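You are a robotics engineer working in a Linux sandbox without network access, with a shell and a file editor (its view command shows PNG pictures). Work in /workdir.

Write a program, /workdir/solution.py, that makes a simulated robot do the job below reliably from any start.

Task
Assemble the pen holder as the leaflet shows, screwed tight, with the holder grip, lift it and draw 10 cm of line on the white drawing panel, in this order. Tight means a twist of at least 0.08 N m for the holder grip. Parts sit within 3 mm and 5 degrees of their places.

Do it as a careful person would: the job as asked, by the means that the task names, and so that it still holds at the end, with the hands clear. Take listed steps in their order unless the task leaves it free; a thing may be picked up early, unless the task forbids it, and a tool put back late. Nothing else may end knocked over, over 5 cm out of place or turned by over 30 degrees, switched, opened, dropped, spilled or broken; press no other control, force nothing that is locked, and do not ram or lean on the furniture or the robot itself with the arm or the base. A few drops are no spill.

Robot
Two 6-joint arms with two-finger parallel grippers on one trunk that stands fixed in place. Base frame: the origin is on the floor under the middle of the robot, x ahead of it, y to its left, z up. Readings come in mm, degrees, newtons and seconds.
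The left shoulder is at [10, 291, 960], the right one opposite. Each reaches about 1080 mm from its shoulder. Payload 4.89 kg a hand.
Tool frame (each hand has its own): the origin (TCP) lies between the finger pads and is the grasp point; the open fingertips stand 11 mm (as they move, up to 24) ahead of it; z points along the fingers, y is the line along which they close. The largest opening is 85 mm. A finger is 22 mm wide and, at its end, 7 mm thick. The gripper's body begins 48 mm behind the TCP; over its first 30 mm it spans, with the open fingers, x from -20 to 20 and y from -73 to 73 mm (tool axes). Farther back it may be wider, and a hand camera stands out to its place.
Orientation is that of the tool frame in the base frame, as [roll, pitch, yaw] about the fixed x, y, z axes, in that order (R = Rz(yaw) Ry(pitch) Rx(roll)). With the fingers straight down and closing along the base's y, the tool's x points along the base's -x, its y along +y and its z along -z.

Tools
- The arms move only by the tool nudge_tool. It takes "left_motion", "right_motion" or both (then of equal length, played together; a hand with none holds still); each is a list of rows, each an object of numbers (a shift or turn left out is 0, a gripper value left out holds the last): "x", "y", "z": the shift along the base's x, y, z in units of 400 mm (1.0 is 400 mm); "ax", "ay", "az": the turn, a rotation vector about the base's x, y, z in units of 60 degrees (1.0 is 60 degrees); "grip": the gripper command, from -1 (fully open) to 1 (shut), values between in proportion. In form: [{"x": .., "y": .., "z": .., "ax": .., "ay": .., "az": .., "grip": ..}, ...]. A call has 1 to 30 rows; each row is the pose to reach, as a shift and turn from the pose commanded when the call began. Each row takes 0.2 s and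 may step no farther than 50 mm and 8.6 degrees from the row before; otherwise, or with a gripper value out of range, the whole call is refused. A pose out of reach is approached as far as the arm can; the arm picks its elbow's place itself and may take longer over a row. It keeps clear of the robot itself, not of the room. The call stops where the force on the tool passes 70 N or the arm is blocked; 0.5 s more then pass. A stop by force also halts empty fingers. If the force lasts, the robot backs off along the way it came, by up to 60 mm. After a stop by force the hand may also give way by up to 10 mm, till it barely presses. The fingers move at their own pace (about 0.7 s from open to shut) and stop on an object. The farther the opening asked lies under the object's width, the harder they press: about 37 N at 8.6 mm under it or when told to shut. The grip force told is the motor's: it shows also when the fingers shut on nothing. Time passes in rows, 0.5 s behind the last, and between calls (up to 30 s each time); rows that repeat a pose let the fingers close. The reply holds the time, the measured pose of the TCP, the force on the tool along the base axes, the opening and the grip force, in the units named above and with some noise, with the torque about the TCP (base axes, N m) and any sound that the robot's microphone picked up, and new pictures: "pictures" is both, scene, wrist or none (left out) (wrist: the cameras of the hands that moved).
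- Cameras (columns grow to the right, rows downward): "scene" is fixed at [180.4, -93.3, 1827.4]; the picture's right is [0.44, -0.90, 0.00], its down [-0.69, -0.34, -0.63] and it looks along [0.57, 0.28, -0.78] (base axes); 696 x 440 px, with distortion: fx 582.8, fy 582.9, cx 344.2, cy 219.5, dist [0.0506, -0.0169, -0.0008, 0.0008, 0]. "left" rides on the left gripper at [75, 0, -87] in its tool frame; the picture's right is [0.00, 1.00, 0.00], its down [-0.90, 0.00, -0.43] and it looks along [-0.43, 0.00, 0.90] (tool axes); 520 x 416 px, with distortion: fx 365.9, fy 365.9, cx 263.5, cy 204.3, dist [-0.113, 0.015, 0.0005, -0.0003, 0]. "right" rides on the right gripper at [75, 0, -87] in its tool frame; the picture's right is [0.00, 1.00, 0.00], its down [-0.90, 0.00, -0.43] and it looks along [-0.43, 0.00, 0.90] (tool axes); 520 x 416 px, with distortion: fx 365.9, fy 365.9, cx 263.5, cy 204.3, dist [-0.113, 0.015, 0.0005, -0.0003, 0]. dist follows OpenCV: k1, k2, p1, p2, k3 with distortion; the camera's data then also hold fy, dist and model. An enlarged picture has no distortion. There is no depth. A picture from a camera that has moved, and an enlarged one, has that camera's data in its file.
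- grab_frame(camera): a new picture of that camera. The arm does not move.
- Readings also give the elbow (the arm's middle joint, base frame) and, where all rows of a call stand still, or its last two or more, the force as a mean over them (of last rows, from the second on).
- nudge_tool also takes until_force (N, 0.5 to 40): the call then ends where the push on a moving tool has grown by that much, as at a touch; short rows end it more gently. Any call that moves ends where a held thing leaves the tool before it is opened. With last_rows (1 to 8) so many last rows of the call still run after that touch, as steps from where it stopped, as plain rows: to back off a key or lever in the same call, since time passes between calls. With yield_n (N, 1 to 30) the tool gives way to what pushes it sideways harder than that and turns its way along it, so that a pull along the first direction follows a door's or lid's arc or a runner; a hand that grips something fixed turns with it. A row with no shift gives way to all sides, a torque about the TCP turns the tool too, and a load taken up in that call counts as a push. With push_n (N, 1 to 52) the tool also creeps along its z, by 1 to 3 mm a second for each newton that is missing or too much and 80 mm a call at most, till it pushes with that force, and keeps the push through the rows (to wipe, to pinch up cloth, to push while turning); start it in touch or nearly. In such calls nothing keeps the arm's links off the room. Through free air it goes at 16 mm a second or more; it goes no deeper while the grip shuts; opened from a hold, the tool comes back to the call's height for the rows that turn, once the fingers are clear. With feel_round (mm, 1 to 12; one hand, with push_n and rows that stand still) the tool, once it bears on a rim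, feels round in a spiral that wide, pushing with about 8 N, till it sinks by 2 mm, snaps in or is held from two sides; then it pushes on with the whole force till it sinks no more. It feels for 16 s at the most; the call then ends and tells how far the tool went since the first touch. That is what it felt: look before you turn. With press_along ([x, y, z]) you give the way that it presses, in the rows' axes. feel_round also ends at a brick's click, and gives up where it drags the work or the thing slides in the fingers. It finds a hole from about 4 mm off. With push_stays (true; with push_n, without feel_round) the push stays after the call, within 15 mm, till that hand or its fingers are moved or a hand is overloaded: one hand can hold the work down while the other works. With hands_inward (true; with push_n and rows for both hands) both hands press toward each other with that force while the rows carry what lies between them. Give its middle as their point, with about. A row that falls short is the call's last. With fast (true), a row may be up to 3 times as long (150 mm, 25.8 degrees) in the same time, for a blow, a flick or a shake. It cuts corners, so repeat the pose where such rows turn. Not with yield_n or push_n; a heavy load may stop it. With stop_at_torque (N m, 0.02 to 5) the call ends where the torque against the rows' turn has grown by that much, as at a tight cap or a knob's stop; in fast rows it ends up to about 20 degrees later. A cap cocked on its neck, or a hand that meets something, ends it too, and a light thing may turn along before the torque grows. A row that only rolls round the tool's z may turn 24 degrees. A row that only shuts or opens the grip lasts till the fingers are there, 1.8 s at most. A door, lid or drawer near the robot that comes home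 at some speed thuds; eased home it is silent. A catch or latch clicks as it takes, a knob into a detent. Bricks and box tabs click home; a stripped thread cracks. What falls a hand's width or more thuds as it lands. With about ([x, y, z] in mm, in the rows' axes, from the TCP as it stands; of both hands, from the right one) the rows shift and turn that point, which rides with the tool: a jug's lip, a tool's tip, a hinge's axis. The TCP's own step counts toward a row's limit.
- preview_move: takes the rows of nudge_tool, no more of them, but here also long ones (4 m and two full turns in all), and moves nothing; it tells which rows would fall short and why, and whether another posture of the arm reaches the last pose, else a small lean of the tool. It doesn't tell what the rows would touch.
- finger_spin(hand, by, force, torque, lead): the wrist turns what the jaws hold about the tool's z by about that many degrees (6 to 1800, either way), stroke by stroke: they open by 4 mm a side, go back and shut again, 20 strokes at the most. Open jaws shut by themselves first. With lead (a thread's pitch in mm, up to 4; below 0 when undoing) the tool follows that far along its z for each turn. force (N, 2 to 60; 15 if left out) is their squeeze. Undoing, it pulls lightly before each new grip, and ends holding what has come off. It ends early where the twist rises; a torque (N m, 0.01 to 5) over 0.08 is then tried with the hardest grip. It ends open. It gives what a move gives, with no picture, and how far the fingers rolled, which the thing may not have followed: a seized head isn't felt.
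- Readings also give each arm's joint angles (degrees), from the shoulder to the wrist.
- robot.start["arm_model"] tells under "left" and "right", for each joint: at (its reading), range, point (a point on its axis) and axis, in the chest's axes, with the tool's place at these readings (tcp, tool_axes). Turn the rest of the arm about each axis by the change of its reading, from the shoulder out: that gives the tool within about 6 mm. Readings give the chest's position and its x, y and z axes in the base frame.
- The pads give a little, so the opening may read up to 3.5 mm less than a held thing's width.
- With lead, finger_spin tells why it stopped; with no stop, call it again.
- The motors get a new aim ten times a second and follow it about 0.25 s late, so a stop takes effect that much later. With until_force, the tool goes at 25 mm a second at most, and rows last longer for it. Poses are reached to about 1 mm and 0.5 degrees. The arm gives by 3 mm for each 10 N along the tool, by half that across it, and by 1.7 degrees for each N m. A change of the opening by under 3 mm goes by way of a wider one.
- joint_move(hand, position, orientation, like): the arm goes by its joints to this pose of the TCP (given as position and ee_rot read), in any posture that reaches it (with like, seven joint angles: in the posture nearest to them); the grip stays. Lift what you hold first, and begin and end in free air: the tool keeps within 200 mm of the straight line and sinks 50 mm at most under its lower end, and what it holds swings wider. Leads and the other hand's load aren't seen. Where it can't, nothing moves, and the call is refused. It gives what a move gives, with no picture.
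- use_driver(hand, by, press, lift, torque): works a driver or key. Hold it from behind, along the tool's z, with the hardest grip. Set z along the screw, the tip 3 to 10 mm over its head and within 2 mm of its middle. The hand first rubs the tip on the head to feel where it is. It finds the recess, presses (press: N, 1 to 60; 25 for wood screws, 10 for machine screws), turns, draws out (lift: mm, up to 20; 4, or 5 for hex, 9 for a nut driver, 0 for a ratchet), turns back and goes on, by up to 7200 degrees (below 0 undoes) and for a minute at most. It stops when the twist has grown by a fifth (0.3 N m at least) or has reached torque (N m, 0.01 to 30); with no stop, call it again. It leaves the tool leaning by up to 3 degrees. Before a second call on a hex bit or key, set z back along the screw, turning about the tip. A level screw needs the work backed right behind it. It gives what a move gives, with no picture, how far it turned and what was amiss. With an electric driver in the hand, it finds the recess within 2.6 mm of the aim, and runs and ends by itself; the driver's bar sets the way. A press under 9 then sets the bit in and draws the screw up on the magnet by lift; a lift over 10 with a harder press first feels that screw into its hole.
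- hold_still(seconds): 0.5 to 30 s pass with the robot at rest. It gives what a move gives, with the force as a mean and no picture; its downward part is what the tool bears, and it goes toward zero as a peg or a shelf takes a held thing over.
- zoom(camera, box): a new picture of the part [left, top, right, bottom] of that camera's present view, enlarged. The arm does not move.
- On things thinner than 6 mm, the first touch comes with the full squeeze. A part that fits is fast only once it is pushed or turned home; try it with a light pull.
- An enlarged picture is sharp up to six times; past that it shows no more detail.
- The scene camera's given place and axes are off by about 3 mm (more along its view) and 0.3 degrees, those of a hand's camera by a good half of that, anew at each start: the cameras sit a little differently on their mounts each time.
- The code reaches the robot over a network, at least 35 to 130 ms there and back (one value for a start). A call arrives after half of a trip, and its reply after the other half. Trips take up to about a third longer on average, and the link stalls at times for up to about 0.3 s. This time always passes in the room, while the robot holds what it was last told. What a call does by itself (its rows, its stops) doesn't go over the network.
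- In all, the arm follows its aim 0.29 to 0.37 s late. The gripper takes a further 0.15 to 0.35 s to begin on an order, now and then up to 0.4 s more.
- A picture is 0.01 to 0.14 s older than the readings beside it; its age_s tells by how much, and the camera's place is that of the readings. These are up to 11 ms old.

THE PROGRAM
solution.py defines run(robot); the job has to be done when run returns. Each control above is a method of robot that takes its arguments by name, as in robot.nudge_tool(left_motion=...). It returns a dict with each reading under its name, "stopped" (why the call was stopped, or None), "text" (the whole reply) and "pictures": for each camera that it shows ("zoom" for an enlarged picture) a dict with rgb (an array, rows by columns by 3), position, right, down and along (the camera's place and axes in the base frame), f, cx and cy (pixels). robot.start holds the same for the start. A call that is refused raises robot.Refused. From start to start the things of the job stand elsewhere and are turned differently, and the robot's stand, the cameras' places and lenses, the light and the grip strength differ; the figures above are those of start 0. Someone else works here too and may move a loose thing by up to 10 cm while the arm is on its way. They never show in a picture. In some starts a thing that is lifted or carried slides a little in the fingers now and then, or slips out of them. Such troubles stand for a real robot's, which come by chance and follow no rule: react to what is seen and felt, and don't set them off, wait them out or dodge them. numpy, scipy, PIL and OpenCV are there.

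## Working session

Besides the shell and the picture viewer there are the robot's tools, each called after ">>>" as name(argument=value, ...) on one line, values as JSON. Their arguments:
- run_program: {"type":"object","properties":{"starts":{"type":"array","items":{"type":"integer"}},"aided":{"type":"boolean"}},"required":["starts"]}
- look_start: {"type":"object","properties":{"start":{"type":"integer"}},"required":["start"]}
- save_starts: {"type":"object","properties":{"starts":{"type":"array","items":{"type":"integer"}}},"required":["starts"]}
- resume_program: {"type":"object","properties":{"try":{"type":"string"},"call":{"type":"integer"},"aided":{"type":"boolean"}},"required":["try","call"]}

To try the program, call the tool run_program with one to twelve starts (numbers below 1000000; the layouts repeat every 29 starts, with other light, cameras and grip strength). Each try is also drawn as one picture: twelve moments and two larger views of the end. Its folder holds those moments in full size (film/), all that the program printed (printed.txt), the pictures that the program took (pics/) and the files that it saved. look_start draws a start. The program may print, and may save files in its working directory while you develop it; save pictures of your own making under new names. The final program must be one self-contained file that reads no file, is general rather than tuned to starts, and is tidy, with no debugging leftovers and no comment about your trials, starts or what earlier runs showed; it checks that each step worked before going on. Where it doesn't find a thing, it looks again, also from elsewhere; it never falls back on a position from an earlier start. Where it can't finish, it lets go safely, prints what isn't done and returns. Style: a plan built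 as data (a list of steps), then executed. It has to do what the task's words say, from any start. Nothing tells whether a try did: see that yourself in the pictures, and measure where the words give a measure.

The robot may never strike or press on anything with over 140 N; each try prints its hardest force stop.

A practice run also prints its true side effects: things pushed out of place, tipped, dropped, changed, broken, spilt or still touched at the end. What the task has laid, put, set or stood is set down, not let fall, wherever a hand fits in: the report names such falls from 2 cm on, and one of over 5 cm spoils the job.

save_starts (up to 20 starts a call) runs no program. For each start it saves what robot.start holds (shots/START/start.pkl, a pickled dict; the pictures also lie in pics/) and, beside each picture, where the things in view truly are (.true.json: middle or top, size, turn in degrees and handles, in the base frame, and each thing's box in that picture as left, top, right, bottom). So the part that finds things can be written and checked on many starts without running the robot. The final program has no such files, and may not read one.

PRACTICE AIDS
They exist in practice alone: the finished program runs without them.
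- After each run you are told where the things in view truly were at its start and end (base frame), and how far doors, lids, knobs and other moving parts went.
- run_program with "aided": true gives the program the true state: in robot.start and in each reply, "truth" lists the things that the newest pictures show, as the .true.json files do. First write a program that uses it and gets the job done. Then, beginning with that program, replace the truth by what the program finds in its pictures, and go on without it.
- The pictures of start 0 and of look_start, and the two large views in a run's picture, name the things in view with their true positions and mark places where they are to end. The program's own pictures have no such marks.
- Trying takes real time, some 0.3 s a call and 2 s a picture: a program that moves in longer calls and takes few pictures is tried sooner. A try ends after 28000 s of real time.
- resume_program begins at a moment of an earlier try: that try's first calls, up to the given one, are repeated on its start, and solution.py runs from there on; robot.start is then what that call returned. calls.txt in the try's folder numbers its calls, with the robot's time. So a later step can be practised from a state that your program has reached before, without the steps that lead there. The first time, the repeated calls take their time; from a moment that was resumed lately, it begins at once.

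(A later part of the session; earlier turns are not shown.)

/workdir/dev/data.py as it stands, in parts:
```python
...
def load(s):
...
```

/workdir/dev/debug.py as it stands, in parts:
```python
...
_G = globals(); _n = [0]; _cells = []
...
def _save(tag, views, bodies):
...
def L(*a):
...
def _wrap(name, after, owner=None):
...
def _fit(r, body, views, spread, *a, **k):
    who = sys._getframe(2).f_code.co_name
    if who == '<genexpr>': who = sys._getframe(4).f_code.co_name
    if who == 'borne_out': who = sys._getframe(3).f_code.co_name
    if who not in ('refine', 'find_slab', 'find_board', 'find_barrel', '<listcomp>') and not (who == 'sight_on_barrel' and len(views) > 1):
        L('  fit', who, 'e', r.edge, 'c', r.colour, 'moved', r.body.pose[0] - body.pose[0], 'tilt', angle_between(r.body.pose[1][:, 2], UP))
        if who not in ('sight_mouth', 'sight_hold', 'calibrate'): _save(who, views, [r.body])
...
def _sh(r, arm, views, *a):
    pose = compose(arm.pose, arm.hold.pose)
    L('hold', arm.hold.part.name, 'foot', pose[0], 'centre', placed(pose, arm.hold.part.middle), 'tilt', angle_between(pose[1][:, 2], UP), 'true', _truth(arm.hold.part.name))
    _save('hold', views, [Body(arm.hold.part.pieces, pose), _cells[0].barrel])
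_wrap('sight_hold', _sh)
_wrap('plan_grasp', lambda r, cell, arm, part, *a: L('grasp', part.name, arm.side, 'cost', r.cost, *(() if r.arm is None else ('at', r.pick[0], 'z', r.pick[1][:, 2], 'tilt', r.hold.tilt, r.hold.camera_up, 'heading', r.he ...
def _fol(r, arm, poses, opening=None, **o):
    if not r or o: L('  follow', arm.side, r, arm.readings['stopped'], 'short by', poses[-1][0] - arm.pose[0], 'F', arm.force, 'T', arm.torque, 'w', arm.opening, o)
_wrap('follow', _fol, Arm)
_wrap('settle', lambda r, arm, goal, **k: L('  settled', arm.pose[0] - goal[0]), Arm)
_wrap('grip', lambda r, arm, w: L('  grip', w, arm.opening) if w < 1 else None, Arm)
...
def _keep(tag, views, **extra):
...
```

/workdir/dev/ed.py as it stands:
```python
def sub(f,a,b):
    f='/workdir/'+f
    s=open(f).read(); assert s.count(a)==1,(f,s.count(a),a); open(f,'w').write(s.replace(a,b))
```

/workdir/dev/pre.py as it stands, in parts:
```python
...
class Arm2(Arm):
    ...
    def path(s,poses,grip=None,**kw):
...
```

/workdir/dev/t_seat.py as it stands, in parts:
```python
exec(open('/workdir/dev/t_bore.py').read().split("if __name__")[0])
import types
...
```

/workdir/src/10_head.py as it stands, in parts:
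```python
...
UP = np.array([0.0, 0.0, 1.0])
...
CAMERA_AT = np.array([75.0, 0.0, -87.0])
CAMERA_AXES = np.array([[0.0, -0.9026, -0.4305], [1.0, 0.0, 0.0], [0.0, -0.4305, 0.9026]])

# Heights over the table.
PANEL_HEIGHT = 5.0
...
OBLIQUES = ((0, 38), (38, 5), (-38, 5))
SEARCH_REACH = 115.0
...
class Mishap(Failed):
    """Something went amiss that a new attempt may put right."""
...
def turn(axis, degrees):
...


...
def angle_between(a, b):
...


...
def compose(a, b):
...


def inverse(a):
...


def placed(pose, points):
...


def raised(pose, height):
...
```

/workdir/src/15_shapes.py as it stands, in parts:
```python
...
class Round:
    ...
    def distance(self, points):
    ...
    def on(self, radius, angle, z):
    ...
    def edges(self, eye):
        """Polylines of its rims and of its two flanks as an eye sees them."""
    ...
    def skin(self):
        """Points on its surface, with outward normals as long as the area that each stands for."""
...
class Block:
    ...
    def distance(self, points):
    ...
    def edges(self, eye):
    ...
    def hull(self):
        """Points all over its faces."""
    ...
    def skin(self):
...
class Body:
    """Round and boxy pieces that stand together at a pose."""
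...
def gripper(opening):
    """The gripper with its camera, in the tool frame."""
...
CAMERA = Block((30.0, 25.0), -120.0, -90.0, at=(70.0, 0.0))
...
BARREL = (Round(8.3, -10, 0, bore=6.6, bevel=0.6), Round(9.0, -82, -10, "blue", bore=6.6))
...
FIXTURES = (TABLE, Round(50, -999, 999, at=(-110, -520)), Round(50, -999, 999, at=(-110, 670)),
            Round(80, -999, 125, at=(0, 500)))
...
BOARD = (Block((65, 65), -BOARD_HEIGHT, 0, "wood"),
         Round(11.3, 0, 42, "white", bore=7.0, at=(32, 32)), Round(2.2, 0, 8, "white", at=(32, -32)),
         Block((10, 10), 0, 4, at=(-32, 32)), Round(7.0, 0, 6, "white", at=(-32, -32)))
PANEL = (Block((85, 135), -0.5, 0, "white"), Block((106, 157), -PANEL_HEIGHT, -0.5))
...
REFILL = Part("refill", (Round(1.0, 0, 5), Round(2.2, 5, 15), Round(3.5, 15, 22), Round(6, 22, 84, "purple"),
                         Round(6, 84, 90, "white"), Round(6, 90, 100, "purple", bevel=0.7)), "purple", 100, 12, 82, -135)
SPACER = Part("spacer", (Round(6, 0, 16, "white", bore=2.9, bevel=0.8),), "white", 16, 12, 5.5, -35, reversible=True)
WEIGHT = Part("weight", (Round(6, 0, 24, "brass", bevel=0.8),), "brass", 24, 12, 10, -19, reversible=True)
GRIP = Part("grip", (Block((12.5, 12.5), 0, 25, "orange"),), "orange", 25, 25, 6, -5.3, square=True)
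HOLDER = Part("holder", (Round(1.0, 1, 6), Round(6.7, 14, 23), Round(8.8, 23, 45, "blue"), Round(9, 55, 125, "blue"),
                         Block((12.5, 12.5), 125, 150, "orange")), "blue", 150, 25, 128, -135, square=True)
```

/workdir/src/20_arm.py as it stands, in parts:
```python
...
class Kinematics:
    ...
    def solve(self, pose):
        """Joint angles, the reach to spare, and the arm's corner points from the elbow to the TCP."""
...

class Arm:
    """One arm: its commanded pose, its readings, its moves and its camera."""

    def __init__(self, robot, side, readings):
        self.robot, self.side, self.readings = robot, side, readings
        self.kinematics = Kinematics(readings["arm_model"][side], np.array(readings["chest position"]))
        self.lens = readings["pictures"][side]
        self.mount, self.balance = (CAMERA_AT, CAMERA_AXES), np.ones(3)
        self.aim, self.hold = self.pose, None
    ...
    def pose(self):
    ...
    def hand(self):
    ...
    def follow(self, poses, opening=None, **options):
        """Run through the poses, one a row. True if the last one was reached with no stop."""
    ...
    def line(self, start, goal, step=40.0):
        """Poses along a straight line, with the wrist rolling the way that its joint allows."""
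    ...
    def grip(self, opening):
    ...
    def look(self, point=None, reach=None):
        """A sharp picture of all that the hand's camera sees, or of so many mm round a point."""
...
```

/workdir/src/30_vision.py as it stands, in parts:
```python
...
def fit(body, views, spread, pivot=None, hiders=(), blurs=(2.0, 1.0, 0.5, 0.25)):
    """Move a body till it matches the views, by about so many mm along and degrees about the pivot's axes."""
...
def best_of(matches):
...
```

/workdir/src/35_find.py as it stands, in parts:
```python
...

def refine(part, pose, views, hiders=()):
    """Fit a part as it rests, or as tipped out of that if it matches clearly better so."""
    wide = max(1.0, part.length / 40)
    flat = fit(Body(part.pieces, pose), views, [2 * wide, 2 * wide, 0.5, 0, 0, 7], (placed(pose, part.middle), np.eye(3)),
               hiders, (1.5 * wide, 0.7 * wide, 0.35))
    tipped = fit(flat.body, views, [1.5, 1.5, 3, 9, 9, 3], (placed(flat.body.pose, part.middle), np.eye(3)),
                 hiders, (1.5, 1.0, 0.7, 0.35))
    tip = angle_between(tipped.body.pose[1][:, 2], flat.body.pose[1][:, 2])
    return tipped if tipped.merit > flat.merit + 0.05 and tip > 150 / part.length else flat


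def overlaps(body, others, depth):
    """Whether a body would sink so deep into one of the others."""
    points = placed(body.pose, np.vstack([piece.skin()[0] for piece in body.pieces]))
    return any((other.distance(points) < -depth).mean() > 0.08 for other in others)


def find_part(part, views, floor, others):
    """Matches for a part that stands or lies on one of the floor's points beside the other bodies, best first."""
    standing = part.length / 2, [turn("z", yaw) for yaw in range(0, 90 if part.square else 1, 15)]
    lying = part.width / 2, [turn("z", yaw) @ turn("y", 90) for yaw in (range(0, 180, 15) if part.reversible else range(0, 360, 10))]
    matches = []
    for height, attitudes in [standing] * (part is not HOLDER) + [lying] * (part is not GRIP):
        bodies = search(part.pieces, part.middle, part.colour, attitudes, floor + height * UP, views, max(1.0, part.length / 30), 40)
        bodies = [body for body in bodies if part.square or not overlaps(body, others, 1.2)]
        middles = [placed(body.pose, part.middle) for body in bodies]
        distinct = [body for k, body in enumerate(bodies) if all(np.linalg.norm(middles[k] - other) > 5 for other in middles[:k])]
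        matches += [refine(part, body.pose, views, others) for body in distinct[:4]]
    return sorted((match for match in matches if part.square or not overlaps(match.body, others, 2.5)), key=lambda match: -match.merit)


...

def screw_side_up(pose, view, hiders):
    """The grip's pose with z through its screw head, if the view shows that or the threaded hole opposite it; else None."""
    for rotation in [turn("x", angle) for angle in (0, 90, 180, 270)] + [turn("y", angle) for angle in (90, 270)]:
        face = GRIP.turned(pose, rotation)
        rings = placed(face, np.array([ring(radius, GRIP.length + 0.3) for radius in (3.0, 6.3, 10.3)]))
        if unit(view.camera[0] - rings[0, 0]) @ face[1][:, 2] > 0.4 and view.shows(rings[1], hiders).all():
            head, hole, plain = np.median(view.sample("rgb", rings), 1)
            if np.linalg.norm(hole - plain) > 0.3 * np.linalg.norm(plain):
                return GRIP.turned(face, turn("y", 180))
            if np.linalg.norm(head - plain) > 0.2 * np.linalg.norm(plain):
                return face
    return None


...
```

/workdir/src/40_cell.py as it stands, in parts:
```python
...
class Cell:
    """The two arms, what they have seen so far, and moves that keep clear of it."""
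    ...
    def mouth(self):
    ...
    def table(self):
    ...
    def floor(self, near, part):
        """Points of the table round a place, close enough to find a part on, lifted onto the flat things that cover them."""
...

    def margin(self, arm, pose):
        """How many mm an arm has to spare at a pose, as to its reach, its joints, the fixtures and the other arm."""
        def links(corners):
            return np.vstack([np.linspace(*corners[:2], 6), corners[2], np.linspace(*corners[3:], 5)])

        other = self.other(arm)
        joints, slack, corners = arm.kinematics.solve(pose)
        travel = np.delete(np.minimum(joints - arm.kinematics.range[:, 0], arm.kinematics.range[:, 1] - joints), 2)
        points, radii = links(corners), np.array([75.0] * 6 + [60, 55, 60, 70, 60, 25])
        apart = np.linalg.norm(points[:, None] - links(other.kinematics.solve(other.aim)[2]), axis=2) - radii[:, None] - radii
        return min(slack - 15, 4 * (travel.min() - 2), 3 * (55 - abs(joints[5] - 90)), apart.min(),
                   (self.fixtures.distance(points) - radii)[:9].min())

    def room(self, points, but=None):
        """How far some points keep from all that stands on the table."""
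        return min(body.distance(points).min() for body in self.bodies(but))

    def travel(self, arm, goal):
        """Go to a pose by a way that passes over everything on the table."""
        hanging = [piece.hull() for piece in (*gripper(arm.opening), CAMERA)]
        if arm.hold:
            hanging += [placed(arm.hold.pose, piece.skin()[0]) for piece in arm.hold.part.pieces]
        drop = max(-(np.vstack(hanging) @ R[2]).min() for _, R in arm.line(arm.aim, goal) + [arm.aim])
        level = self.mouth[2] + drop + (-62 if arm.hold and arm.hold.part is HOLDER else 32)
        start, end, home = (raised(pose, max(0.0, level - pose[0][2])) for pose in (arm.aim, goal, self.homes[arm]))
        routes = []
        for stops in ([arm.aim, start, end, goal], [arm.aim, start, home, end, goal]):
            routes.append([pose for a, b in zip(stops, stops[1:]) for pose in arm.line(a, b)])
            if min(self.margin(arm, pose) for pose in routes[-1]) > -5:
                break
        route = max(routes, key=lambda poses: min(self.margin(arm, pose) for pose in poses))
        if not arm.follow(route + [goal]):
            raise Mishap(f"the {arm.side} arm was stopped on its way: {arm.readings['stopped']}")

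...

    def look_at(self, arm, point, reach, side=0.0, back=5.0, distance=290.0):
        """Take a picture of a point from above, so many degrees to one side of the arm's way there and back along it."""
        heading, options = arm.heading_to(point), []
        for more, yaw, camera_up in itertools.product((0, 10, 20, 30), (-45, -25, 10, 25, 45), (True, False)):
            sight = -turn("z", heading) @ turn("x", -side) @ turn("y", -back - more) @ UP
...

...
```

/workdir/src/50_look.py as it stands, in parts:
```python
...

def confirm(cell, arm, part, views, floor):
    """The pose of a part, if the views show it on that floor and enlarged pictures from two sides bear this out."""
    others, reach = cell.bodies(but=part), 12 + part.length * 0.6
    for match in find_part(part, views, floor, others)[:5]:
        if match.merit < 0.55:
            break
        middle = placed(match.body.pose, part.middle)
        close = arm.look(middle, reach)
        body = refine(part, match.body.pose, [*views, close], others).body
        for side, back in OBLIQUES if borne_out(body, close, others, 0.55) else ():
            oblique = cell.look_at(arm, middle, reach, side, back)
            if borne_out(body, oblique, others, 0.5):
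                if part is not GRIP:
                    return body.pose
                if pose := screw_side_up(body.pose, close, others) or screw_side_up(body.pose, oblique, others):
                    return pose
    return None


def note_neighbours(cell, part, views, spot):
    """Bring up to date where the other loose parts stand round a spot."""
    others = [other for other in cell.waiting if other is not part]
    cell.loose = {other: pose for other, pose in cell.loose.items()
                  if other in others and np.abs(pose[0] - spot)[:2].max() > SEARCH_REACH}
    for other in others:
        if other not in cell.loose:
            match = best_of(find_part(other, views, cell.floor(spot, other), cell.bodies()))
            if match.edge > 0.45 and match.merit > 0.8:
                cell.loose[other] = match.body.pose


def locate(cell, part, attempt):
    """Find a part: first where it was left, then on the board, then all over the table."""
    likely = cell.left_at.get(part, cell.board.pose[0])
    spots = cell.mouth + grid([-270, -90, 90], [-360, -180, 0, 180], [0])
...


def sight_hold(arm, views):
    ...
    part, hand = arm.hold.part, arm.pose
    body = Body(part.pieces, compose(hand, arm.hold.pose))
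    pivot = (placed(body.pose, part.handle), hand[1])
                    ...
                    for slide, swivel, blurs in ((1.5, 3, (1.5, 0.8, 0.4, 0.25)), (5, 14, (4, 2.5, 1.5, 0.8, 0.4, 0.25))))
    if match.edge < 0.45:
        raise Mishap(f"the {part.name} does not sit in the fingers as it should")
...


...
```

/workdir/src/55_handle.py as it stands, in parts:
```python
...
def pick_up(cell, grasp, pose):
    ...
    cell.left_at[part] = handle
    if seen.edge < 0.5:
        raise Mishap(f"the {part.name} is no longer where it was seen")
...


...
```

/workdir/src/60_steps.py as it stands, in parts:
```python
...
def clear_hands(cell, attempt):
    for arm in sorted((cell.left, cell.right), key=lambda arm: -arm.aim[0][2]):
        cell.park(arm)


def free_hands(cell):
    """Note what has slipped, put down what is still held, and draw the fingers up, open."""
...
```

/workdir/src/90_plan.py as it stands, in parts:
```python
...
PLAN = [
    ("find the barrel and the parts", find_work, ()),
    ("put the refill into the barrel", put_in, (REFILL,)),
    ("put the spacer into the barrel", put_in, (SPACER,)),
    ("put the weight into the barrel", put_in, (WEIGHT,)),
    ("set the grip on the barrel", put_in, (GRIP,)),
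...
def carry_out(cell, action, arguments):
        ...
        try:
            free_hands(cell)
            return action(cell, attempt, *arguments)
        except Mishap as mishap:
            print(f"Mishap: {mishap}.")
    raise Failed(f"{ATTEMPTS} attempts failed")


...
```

View /tmp/m.png

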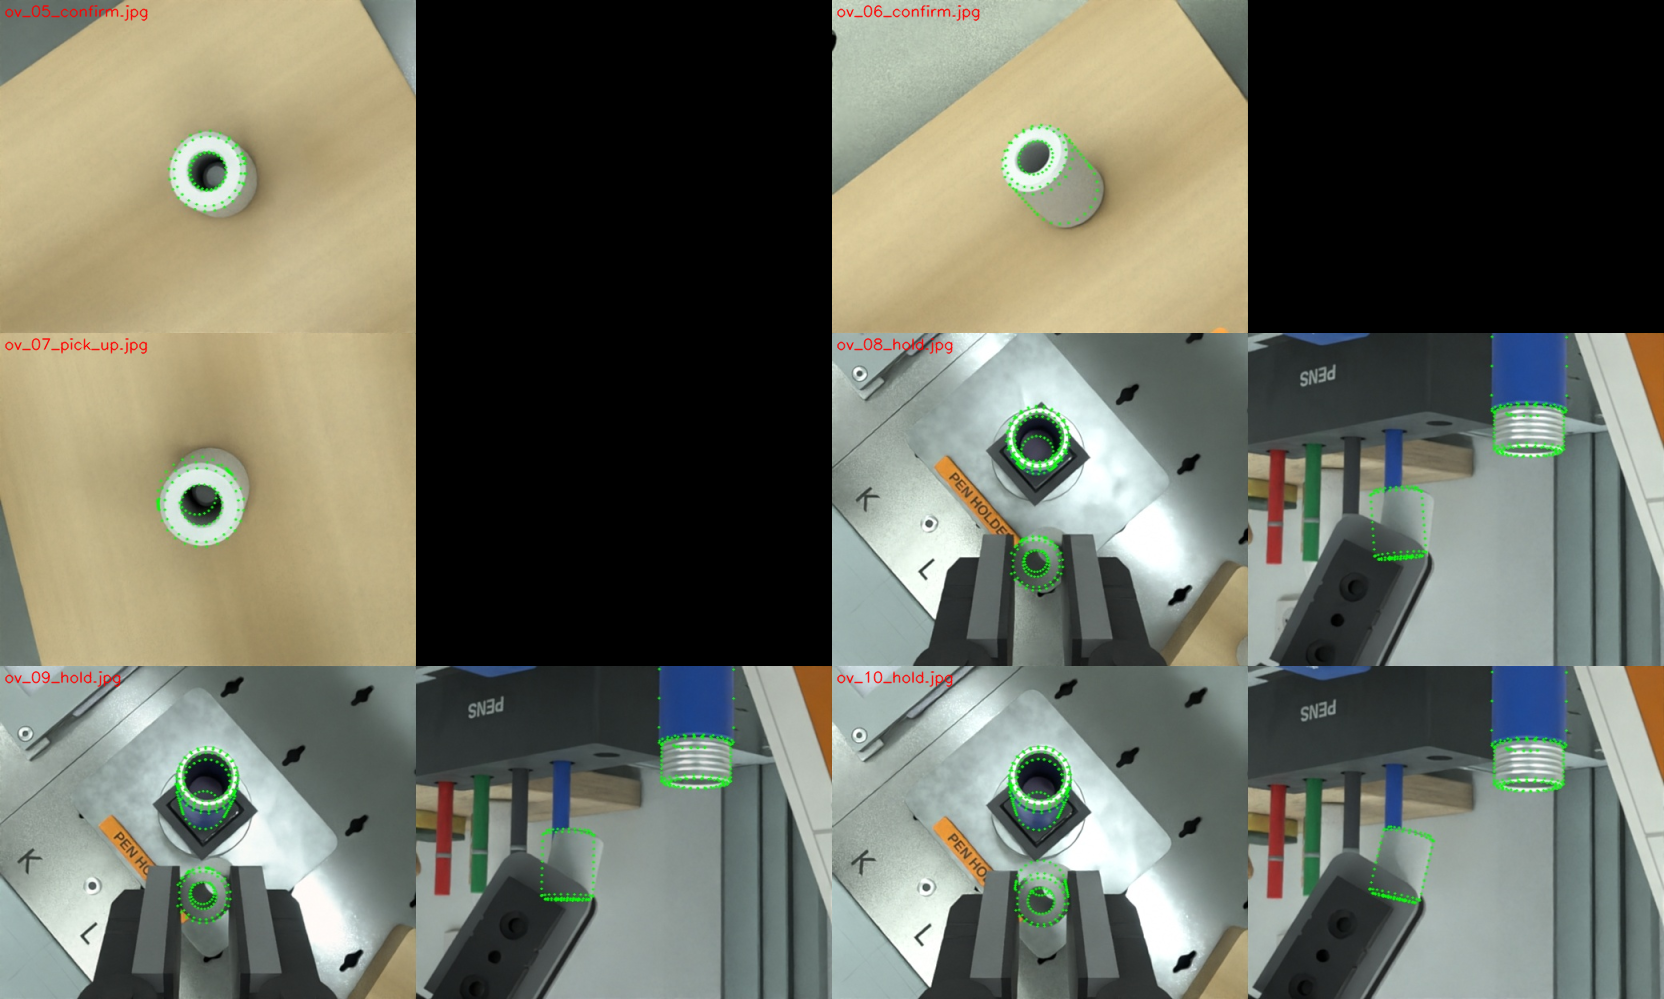

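```bash
cd /workdir; cat > /tmp/e2.py <<'EOF'
import sys; sys.path.insert(0,'/workdir/dev')
from ed import sub
def between(f,a,b,new):
    s=open('/workdir/'+f).read(); i=s.index(a); j=s.index(b,i); open('/workdir/'+f,'w').write(s[:i]+new+s[j:])
between('src/35_find.py','def refine(','def overlaps(','''def fit_resting(part, pose, views, hiders):
    """Fit a part, keeping the height and the side on which it rests."""
    wide = max(1.0, part.length / 40)
    return fit(Body(part.pieces, pose), views, [2 * wide, 2 * wide, 0.5, 0, 0, 7], (placed(pose, part.middle), np.eye(3)),
               hiders, (1.5 * wide, 0.7 * wide, 0.35))


def fit_alone(body, view, hiders):
    """Rate a body in one view, allowing for the play in that camera's place."""
    return fit(body, [view], [0.7, 0.7, 0.3, 0, 0, 1], hiders=hiders, blurs=(0.7, 0.3))


def refine(part, pose, views, hiders):
    """A part as it rests, or as tipped out of that if the views, each by itself, match clearly better so."""
    flat = fit_resting(part, pose, views, hiders).body
    tipped = fit(flat, views, [1.5, 1.5, 3, 9, 9, 3], (placed(flat.pose, part.middle), np.eye(3)), hiders, (1.5, 1.0, 0.7, 0.35)).body
    if angle_between(tipped.pose[1][:, 2], flat.pose[1][:, 2]) < 150 / part.length:
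        return flat
    gain = np.mean([fit_alone(tipped, view, hiders).merit - fit_alone(flat, view, hiders).merit for view in views])
    return tipped if gain > 0.05 else flat


''')
between('src/35_find.py','        matches += [refine(','def screw_side_up(','''        matches += [fit_resting(part, body.pose, views, others) for body in distinct[:4]]
    return sorted(matches, key=lambda match: -match.merit)


def borne_out(body, view, hiders, edge):
    """Whether one view by itself shows a body at its pose, with at least that share of its edges."""
    match = fit_alone(body, view, hiders)
    return match.edge > edge and match.colour > 0.35


''')
between('src/50_look.py','def confirm(','def locate(','''def confirm(cell, arm, part, views, floor):
    """The pose of a part, if the views show it on that floor and enlarged pictures from two sides bear this out."""
    others, reach, edge = cell.bodies(but=part), 12 + part.length * 0.6, 0.42 if part is HOLDER else 0.52
    for match in find_part(part, views, floor, others)[:5]:
        if match.merit < 0.5:
            break
        middle = placed(match.body.pose, part.middle)
        close = arm.look(middle, reach)
        if not borne_out(refine(part, match.body.pose, [*views, close], others), close, others, edge):
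            continue
        for side, back in OBLIQUES:
            oblique = cell.look_at(arm, middle, reach, side, back)
            body = refine(part, match.body.pose, [*views, close, oblique], others)
            if all(borne_out(body, view, others, edge) for view in (close, oblique)):
                if part is not GRIP:
                    return None if not part.square and overlaps(body, others, 2.5) else body.pose
                if pose := screw_side_up(body.pose, close, others) or screw_side_up(body.pose, oblique, others):
                    return pose
    return None


def note_neighbours(cell, part, views, spot):
    """Bring up to date where the other loose parts stand round a spot."""
    others = [other for other in cell.waiting if other is not part]
    cell.loose = {other: pose for other, pose in cell.loose.items()
                  if other in others and np.abs(pose[0] - spot)[:2].max() > SEARCH_REACH}
    for other in others:
        if other not in cell.loose:
            match = best_of(find_part(other, views, cell.floor(spot, other), cell.bodies()))
            if match.edge > (0.45 if other is SPACER else 0.3) and match.colour > 0.55:
                cell.loose[other] = match.body.pose


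''')
sub('src/50_look.py','''            if all(borne_out(body, view, others, edge) for view in (close, oblique)):
                if part is not GRIP:
                    return None if not part.square and overlaps(body, others, 2.5) else body.pose
''','''            if not part.square and overlaps(body, others, 2.5):
                break
            if all(borne_out(body, view, others, edge) for view in (close, oblique)):
                if part is not GRIP:
                    return body.pose
''')
between('src/50_look.py','    body = Body(part.pieces, compose(hand, arm.hold.pose))','    if match.edge < 0.45:','''    pose = compose(hand, arm.hold.pose)
    pivot = (placed(pose, part.handle), hand[1])
    starts = [(0, 1.5, 3, 1.5), (0, 5, 14, 4), *((swivel, 3, 5, 2) for swivel in (-24, -12, 12, 24) if part.stands)]
    match = best_of(fit(Body(part.pieces, compose(pivot, compose((0 * UP, turn("y", swivel)), compose(inverse(pivot), pose)))), views,
                        [slide, 0.4, slide, 0.6, spread, 0.6], pivot, [arm.hand], np.geomspace(blur, 0.25, 5))
                    for swivel, slide, spread, blur in starts)
''')
sub('src/55_handle.py','if seen.edge < 0.5:','if seen.edge < 0.38:')
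between('src/40_cell.py','    def margin(self','    def room(','''    def gap(self, arm, pose):
        """How many mm an arm at a pose keeps from the other one."""
        other = self.other(arm)
        here, there = (links(each.kinematics.solve(at)[2]) for each, at in ((arm, pose), (other, other.aim)))
        return (np.linalg.norm(here[:, None] - there, axis=2) - LINK_RADII[:, None] - LINK_RADII).min()

    def margin(self, arm, pose):
        """How many mm an arm has to spare at a pose, as to its reach, its joints, the fixtures and the other arm."""
        joints, slack, corners = arm.kinematics.solve(pose)
        travel = np.delete(np.minimum(joints - arm.kinematics.range[:, 0], arm.kinematics.range[:, 1] - joints), 2)
        return min(slack - 15, 4 * (travel.min() - 2), 3 * (55 - abs(joints[5] - 90)), self.gap(arm, pose),
                   (self.fixtures.distance(links(corners)) - LINK_RADII)[:9].min())

''')
between('src/40_cell.py','    def travel(self','    def look_at(','''    def route(self, arm, goal):
        """The poses of a way to a goal that passes over everything on the table."""
        hanging = [piece.hull() for piece in (*gripper(arm.opening), CAMERA)]
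        if arm.hold:
            hanging += [placed(arm.hold.pose, piece.skin()[0]) for piece in arm.hold.part.pieces]
        drop = max(-(np.vstack(hanging) @ R[2]).min() for _, R in arm.line(arm.aim, goal) + [arm.aim])
        level = self.mouth[2] + drop + (-62 if arm.hold and arm.hold.part is HOLDER else 32)
        start, end, home = (raised(pose, max(0.0, level - pose[0][2])) for pose in (arm.aim, goal, self.homes[arm]))
        routes = []
        for stops in ([arm.aim, start, end, goal], [arm.aim, start, home, end, goal]):
            routes.append([pose for a, b in zip(stops, stops[1:]) for pose in arm.line(a, b)] + [goal])
            if min(self.margin(arm, pose) for pose in routes[-1]) > -5:
                break
        return max(routes, key=lambda poses: min(self.margin(arm, pose) for pose in poses))

    def travel(self, arm, goal):
        """Go to a pose; if the other arm is in the way, both draw back first."""
        route = self.route(arm, goal)
        if goal is not self.homes[arm] and min(self.gap(arm, pose) for pose in route) < -15:
            self.park_both()
            route = self.route(arm, goal)
        if not arm.follow(route):
            raise Mishap(f"the {arm.side} arm did not get through: {arm.readings['stopped'] or 'it fell short'}")

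    def park(self, arm):
        if np.linalg.norm(arm.aim[0] - self.homes[arm][0]) > 10:
            self.travel(arm, self.homes[arm])

    def park_both(self):
        """Take both hands home, first the one that has the clearer way."""
        for arm in sorted(self.homes, key=lambda arm: -min(self.gap(arm, pose) for pose in self.route(arm, self.homes[arm]))):
            self.park(arm)

''')
sub('src/20_arm.py','''class Arm:''','''def links(corners):
    """The middles of balls that cover an arm from its elbow on."""
    return np.vstack([np.linspace(*corners[:2], 6), corners[2], np.linspace(*corners[3:], 5)])


class Arm:''')
sub('src/10_head.py','''# Heights over''','''LINK_RADII = np.array([75.0] * 6 + [60, 55, 60, 70, 60, 25])

# Heights over''')
sub('src/10_head.py','''0.9026]])

LINK''','''0.9026]])
LINK''')
sub('src/60_steps.py','''    for arm in sorted((cell.left, cell.right), key=lambda arm: -arm.aim[0][2]):
        cell.park(arm)
''','''    cell.park_both()
''')
sub('src/90_plan.py','''            free_hands(cell)
            return action''','''            free_hands(cell)
            if attempt and cell.barrel:
                cell.park_both()
            return action''')

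sub('dev/debug.py',"""    if who == 'borne_out': who = sys._getframe(3).f_code.co_name
""","""    if who == 'fit_alone':
        who = sys._getframe(3).f_code.co_name
        if who != 'borne_out': return
        who = sys._getframe(4).f_code.co_name.replace('<genexpr>', 'oblique')
""")
sub('dev/debug.py',"""if who not in ('refine',""","""if who not in ('refine', 'fit_resting', 'sight_hold',""")
sub('dev/debug.py',"""    _save('hold', views, [Body(arm.hold.part.pieces, pose), _cells[0].barrel])
_wrap('sight_hold', _sh)
""","""    _save('hold', views, [Body(arm.hold.part.pieces, pose), _cells[0].barrel])
    _keep('hold', views, part=arm.hold.part.name, side=arm.side, pose=pose, before=_before[0])
_before = [None]
_sh0 = sight_hold
def sight_hold(arm, views):
    _before[0] = compose(arm.pose, arm.hold.pose); _sh0(arm, views); _sh(None, arm, views)
""")
s=open('/workdir/dev/debug.py').read()
s+='''
def _route(r, cell, arm, goal):
    g, m = min(cell.gap(arm, p) for p in r), min(cell.margin(arm, p) for p in r)
    if m < 0 and sys._getframe(2).f_code.co_name == 'travel': L('  route', arm.side, sys._getframe(3).f_code.co_name, 'gap', g, 'margin', m, 'at goal', cell.margin(arm, goal))
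_wrap('route', _route, Cell)
_wrap('park_both', lambda r, cell: L('park both'), Cell)
# snapshots for resuming
_calls = [0]; _snaps = {}
class _Counting:
    def __init__(self, robot): self._r = robot
    def __getattr__(self, name):
        v = getattr(self._r, name)
        if name not in ('nudge_tool', 'zoom'): return v
        def f(**k):
            _calls[0] += 1
            return v(**k)
        return f
_PARTS = {p.name: p for p in (REFILL, SPACER, WEIGHT, GRIP, HOLDER)}
def _snap(cell, step):
    if not cell.barrel or cell.left.hold or cell.right.hold: return
    _snaps[_calls[0]] = dict(step=step, readings={k: v for k, v in cell.right.readings.items() if k not in ('pictures', 'truth')},
        bodies={k: getattr(cell, k) and getattr(cell, k).pose for k in ('fixtures', 'barrel', 'board', 'panel')},
        plain={k: getattr(cell, k) for k in ('topmost', 'holder', 'lane')}, waiting=[p.name for p in cell.waiting],
        maps={k: {p.name: v for p, v in getattr(cell, k).items()} for k in ('loose', 'left_at')},
        arms={a.side: dict(mount=a.mount, balance=a.balance, aim=a.aim, lens={**a.lens, 'rgb': a.lens['rgb'][..., :0]}) for a in (cell.left, cell.right)})
    pickle.dump(_snaps, open('snap.pkl', 'wb')); L('SNAP call', _calls[0], 'step', step)
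_co = carry_out
def carry_out(cell, action, arguments):
    _snap(cell, [(a, b) for _, a, b in PLAN].index((action, arguments))); return _co(cell, action, arguments)
RESUME = None      # (run folder, call)
DROPS = {}         # part name -> list of (travel number, share of the way)
STOP_AFTER = None
_run = run
def run(robot):
    robot = _Counting(robot)
    if RESUME:
        s = pickle.load(open('/workdir/runs/%s/snap.pkl' % RESUME[0], 'rb'))[RESUME[1]]
        _calls[0] = RESUME[1]
        robot.start = {**s['readings'], 'pictures': {k: a['lens'] for k, a in s['arms'].items()}}
        init = Cell.__init__
        def again(cell, robot):
            init(cell, robot)
            for k, pieces in (('fixtures', FIXTURES), ('barrel', BARREL), ('board', BOARD), ('panel', PANEL)): setattr(cell, k, s['bodies'][k] and Body(pieces, s['bodies'][k]))
            cell.__dict__.update(s['plain']); cell.waiting = [_PARTS[n] for n in s['waiting']]
            for k, m in s['maps'].items(): setattr(cell, k, {_PARTS[n]: v for n, v in m.items()})
            for a in (cell.left, cell.right): a.__dict__.update(s['arms'][a.side])
        Cell.__init__ = again
    co = _G['carry_out']
    def some(cell, action, arguments):
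        k = [(a, b) for _, a, b in PLAN].index((action, arguments))
        if k >= (s['step'] if RESUME else 0) and (STOP_AFTER is None or k <= STOP_AFTER): co(cell, action, arguments)
    _G['carry_out'] = some
    _run(robot)
_travel = Cell.travel; _trips = {}
def _dropping(cell, arm, goal):
    if arm.hold:
        name = arm.hold.part.name; _trips[name] = _trips.get(name, 0) + 1
        for number, share in DROPS.get(name, ()):
            if number == _trips[name]:
                route = cell.route(arm, goal); k = max(1, int(len(route) * share))
                arm.follow(route[:k]); L('FORCED DROP', name, placed(compose(arm.pose, arm.hold.pose), arm.hold.part.middle))
                hold, arm.hold = arm.hold, None
                arm.follow([arm.aim] * 3, opening=hold.part.width + 25); arm.grip(0); arm.hold = hold
                raise Mishap('forced drop')
    _travel(cell, arm, goal)
Cell.travel = _dropping
'''
open('/workdir/dev/debug.py','w').write(s)
EOF
python3 /tmp/e2.py; cat > /tmp/hook.py <<'EOF'
DROPS = {'holder': [(1, 0.75)]}
EOF
dev/build.sh dev/debug.py /tmp/hook.py && (cd /tmp; python3 -c "import sys; sys.path.insert(0,'/workdir'); import solution"); cat dev/build.sh; cd runs/021_start4; ls ov_* | tail -8;  python3 ../../dev/montage.py /tmp/m.png 3 1.2 $(ls ov_*confirm* | tail -2) $(ls ov_*pick_up* | tail -1)
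```

```text
#!/bin/bash
# usage: build.sh [extra files appended]
cd /workdir; cat src/*.py "$@" > solution.py; python3 -c "import ast;ast.parse(open('/workdir/solution.py').read())"
ov_23_sight_on_barrel.jpg
ov_24_confirm.jpg
ov_25_confirm.jpg
ov_26_pick_up.jpg
ov_27_sight_panel.jpg
ov_28_sight_panel.jpg
ov_29_sight_panel.jpg
ov_30_sight_panel.jpg
```

View /tmp/m.png

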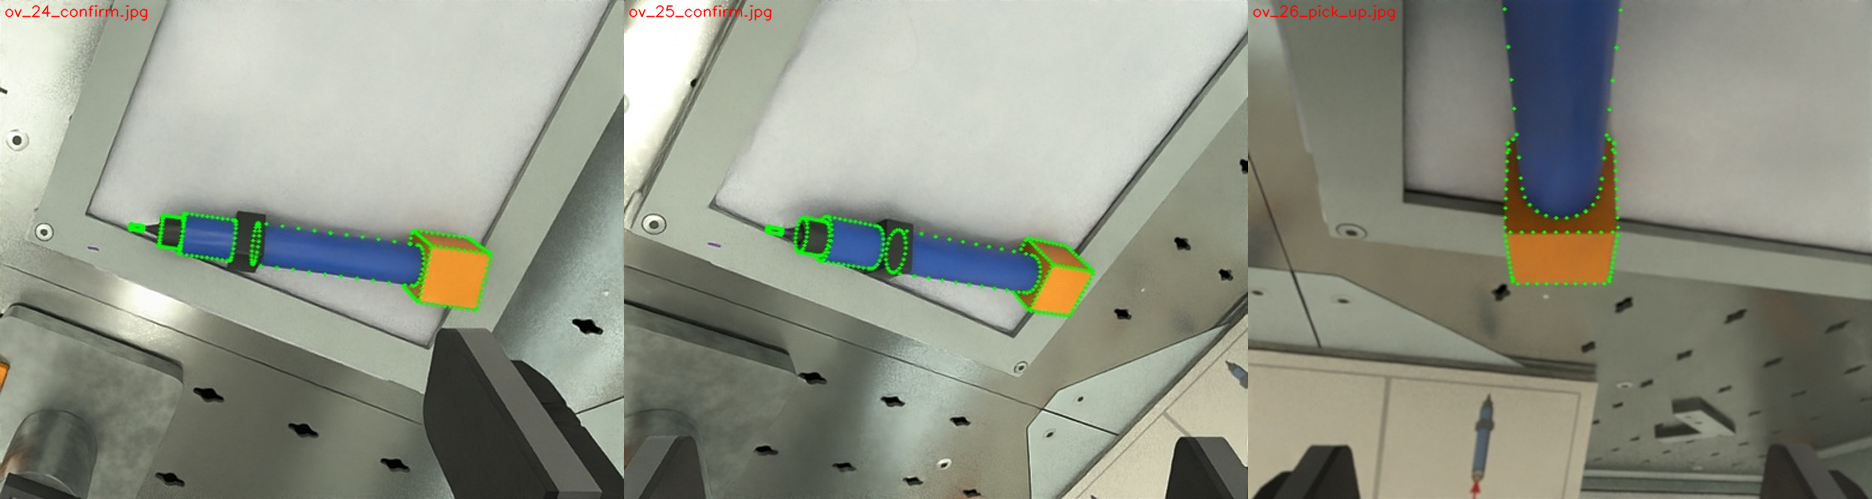

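>>> run_program(starts=[4,27,16,10], aided=true)

```text
start 4: the program ran to its end; ended at 734 s after 369 calls; force stops 0; side effects: ph barrel tipped; picture: runs/022_start4/film.png
truly, at the start (base frame, mm): felt refill middle [807.0, -165.0, 955.0], turned -113.0 degrees; spacer middle [782.0, -224.0, 910.0], turned -113.0 degrees; brass weight middle [751.0, -170.0, 914.0], turned 169.0 degrees; holder grip middle [723.0, -200.0, 914.0], turned -113.0 degrees; white drawing panel middle [798.0, 218.0, 884.0], turned -90.0 degrees; ruler middle [672.0, -428.0, 882.0], turned -88.0 degrees; circle stencil middle [742.0, -455.0, 881.0], turned -78.0 degrees; pen cap middle [730.0, -323.0, 893.0], turned -70.0 degrees; wand switch middle [818.0, -477.0, 903.0], slid to 0.0 (shut 0.0, open 8.0); loop wand middle [818.0, -443.0, 890.0], turned 90.0 degrees
truly, at the end (base frame, mm): felt refill middle [729.0, 152.0, 899.0], turned -106.0 degrees; brass weight middle [654.0, 171.0, 897.0], turned -104.0 degrees; holder grip middle [645.0, 173.0, 898.0], turned -106.0 degrees; white drawing panel middle [798.0, 217.0, 884.0], turned -90.0 degrees; holder barrel middle [706.0, 157.0, 899.0], turned 80.0 degrees
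truly, parts that move: wand switch slides from 0 (shut) to 8 (open) mm: 0 at the start, 0 to 0 on the way, 0 at the end; wavy front clamp lever turns from 0 (shut) to 90 (open) degrees: -0 at the start, -0 to -0 on the way, -0 at the end; wavy rear clamp lever turns from 0 (shut) to 90 (open) degrees: -0 at the start, -0 to -0 on the way, -0 at the end; spiral front clamp lever turns from 0 (shut) to 90 (open) degrees: -0 at the start, -0 to -0 on the way, -0 at the end; light knob turns from 0 (shut) to 90 (open) degrees: 90 at the start, 90 to 90 on the way, 90 at the end; main switch turns from 0 (shut) to 90 (open) degrees: 90 at the start, 90 to 90 on the way, 90 at the end; spiral rear clamp lever turns from 0 (shut) to 90 (open) degrees: -0 at the start, -0 to -0 on the way, -0 at the end; pen drawer slides from 0 (shut) to 400 (open) mm: 0 at the start, 0 to 0 on the way, 0 at the end
Mishap: forced drop.
Mishap: the fingers did not get hold of the holder.
Mishap: the fingers did not get hold of the holder.
Mishap: the holder is no longer where it was seen.
Mishap: the fingers did not get hold of the holder.
Mishap: the fingers did not get hold of the holder.
Stopped: 6 attempts failed. Not done: lift the holder and draw the line; leave the holder in its stand; take the hands away.

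start 27: the program ran to its end; ended at 624 s after 285 calls; force stops 0; side effects: none; picture: runs/022_start27/film.png
truly, at the start (base frame, mm): felt refill middle [759.0, -16.0, 955.0], turned -76.0 degrees; spacer middle [774.0, -78.0, 910.0], turned -76.0 degrees; brass weight middle [697.0, -59.0, 908.0], turned 13.0 degrees; holder grip middle [712.0, -94.0, 914.0], turned -76.0 degrees; white drawing panel middle [798.0, 368.0, 884.0], turned -90.0 degrees; holder barrel middle [740.0, 130.0, 975.0], turned -90.0 degrees; ruler middle [672.0, -278.0, 882.0], turned -88.0 degrees; pen cap middle [730.0, -173.0, 893.0], turned -70.0 degrees; pen holder parts board middle [735.0, -55.0, 912.0], turned -76.0 degrees
truly, at the end (base frame, mm): felt refill middle [740.0, 130.0, 951.0], turned -124.0 degrees; holder grip middle [740.0, 130.0, 1039.0], turned -41.0 degrees; white drawing panel middle [798.0, 368.0, 884.0], turned -90.0 degrees; holder barrel middle [740.0, 130.0, 975.0], turned 180.0 degrees
truly, parts that move: wavy front clamp lever turns from 0 (shut) to 90 (open) degrees: -0 at the start, -0 to -0 on the way, -0 at the end; wand switch slides from 0 (shut) to 8 (open) mm: 0 at the start, 0 to 0 on the way, 0 at the end; wavy rear clamp lever turns from 0 (shut) to 90 (open) degrees: -0 at the start, -0 to -0 on the way, -0 at the end; spiral front clamp lever turns from 0 (shut) to 90 (open) degrees: -0 at the start, -0 to -0 on the way, -0 at the end; spiral rear clamp lever turns from 0 (shut) to 90 (open) degrees: -0 at the start, -0 to -0 on the way, -0 at the end; pen drawer slides from 0 (shut) to 400 (open) mm: 0 at the start, 0 to 0 on the way, 0 at the end
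Mishap: forced drop.
The line measures 124 mm.
All done.

start 16: the program ran to its end; ended at 712 s after 340 calls; force stops 0; side effects: none; picture: runs/022_start16/film.png
truly, at the start (base frame, mm): felt refill middle [789.0, 2.0, 955.0], turned -74.0 degrees; spacer middle [679.0, -12.0, 886.0], turned -27.0 degrees; brass weight middle [820.0, -27.0, 914.0], turned 83.0 degrees; holder grip middle [745.0, -76.0, 914.0], turned -74.0 degrees; white drawing panel middle [898.0, 367.0, 884.0], turned -90.0 degrees
truly, at the end (base frame, mm): felt refill middle [840.0, 130.0, 951.0], turned -147.0 degrees; holder grip middle [840.0, 130.0, 1039.0], turned -45.0 degrees; white drawing panel middle [898.0, 367.0, 884.0], turned -90.0 degrees
truly, parts that move: wavy front clamp lever turns from 0 (shut) to 90 (open) degrees: -0 at the start, -0 to -0 on the way, -0 at the end; wavy rear clamp lever turns from 0 (shut) to 90 (open) degrees: -0 at the start, -0 to -0 on the way, -0 at the end; main switch turns from 0 (shut) to 90 (open) degrees: 90 at the start, 90 to 90 on the way, 90 at the end; light knob turns from 0 (shut) to 90 (open) degrees: 90 at the start, 90 to 90 on the way, 90 at the end; wand switch slides from 0 (shut) to 8 (open) mm: 0 at the start, 0 to 0 on the way, 0 at the end; emergency stop slides from 0 (shut) to 8 (open) mm: 0 at the start, 0 to 0 on the way, 0 at the end; spiral front clamp lever turns from 0 (shut) to 90 (open) degrees: -0 at the start, -0 to -0 on the way, -0 at the end; spiral rear clamp lever turns from 0 (shut) to 90 (open) degrees: -0 at the start, -0 to -0 on the way, -0 at the end
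Mishap: forced drop.
The line measures 125 mm.
All done.

start 10: the program ran to its end; ended at 813 s after 375 calls; force stops 0; side effects: none; picture: runs/022_start10/film.png
truly, at the start (base frame, mm): felt refill middle [790.0, -138.0, 955.0], turned -91.0 degrees; spacer middle [789.0, -202.0, 910.0], turned -91.0 degrees; brass weight middle [794.0, -169.0, 914.0], turned -122.0 degrees; holder grip middle [706.0, -212.0, 914.0], turned -64.0 degrees; white drawing panel middle [898.0, 218.0, 884.0], turned -90.0 degrees; reset button middle [459.0, -360.0, 785.0], slid to -0.0 (shut 0.0, open 4.0)
truly, at the end (base frame, mm): felt refill middle [840.0, -20.0, 951.0], turned 11.0 degrees; brass weight middle [840.0, -20.0, 1029.0], turned -64.0 degrees; holder grip middle [840.0, -20.0, 1039.0], turned 37.0 degrees; white drawing panel middle [898.0, 218.0, 884.0], turned -90.0 degrees
truly, parts that move: reset button slides from 0 (shut) to 4 (open) mm: -0 at the start, -0 to -0 on the way, -0 at the end; wavy front clamp lever turns from 0 (shut) to 90 (open) degrees: -0 at the start, -0 to -0 on the way, -0 at the end; wavy rear clamp lever turns from 0 (shut) to 90 (open) degrees: -0 at the start, -0 to -0 on the way, -0 at the end; spiral front clamp lever turns from 0 (shut) to 90 (open) degrees: -0 at the start, -0 to -0 on the way, -0 at the end; light knob turns from 0 (shut) to 90 (open) degrees: 90 at the start, 90 to 90 on the way, 90 at the end; main switch turns from 0 (shut) to 90 (open) degrees: 90 at the start, 90 to 90 on the way, 90 at the end; wand switch slides from 0 (shut) to 8 (open) mm: 0 at the start, 0 to 0 on the way, 0 at the end; emergency stop slides from 0 (shut) to 8 (open) mm: 0 at the start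, 0 to 0 on the way, 0 at the end
Mishap: forced drop.
Mishap: the fingers did not get hold of the holder.
Mishap: the left arm did not get through: it fell short.
Mishap: the left arm did not get through: it fell short.
The line measures 123 mm.
All done.
```

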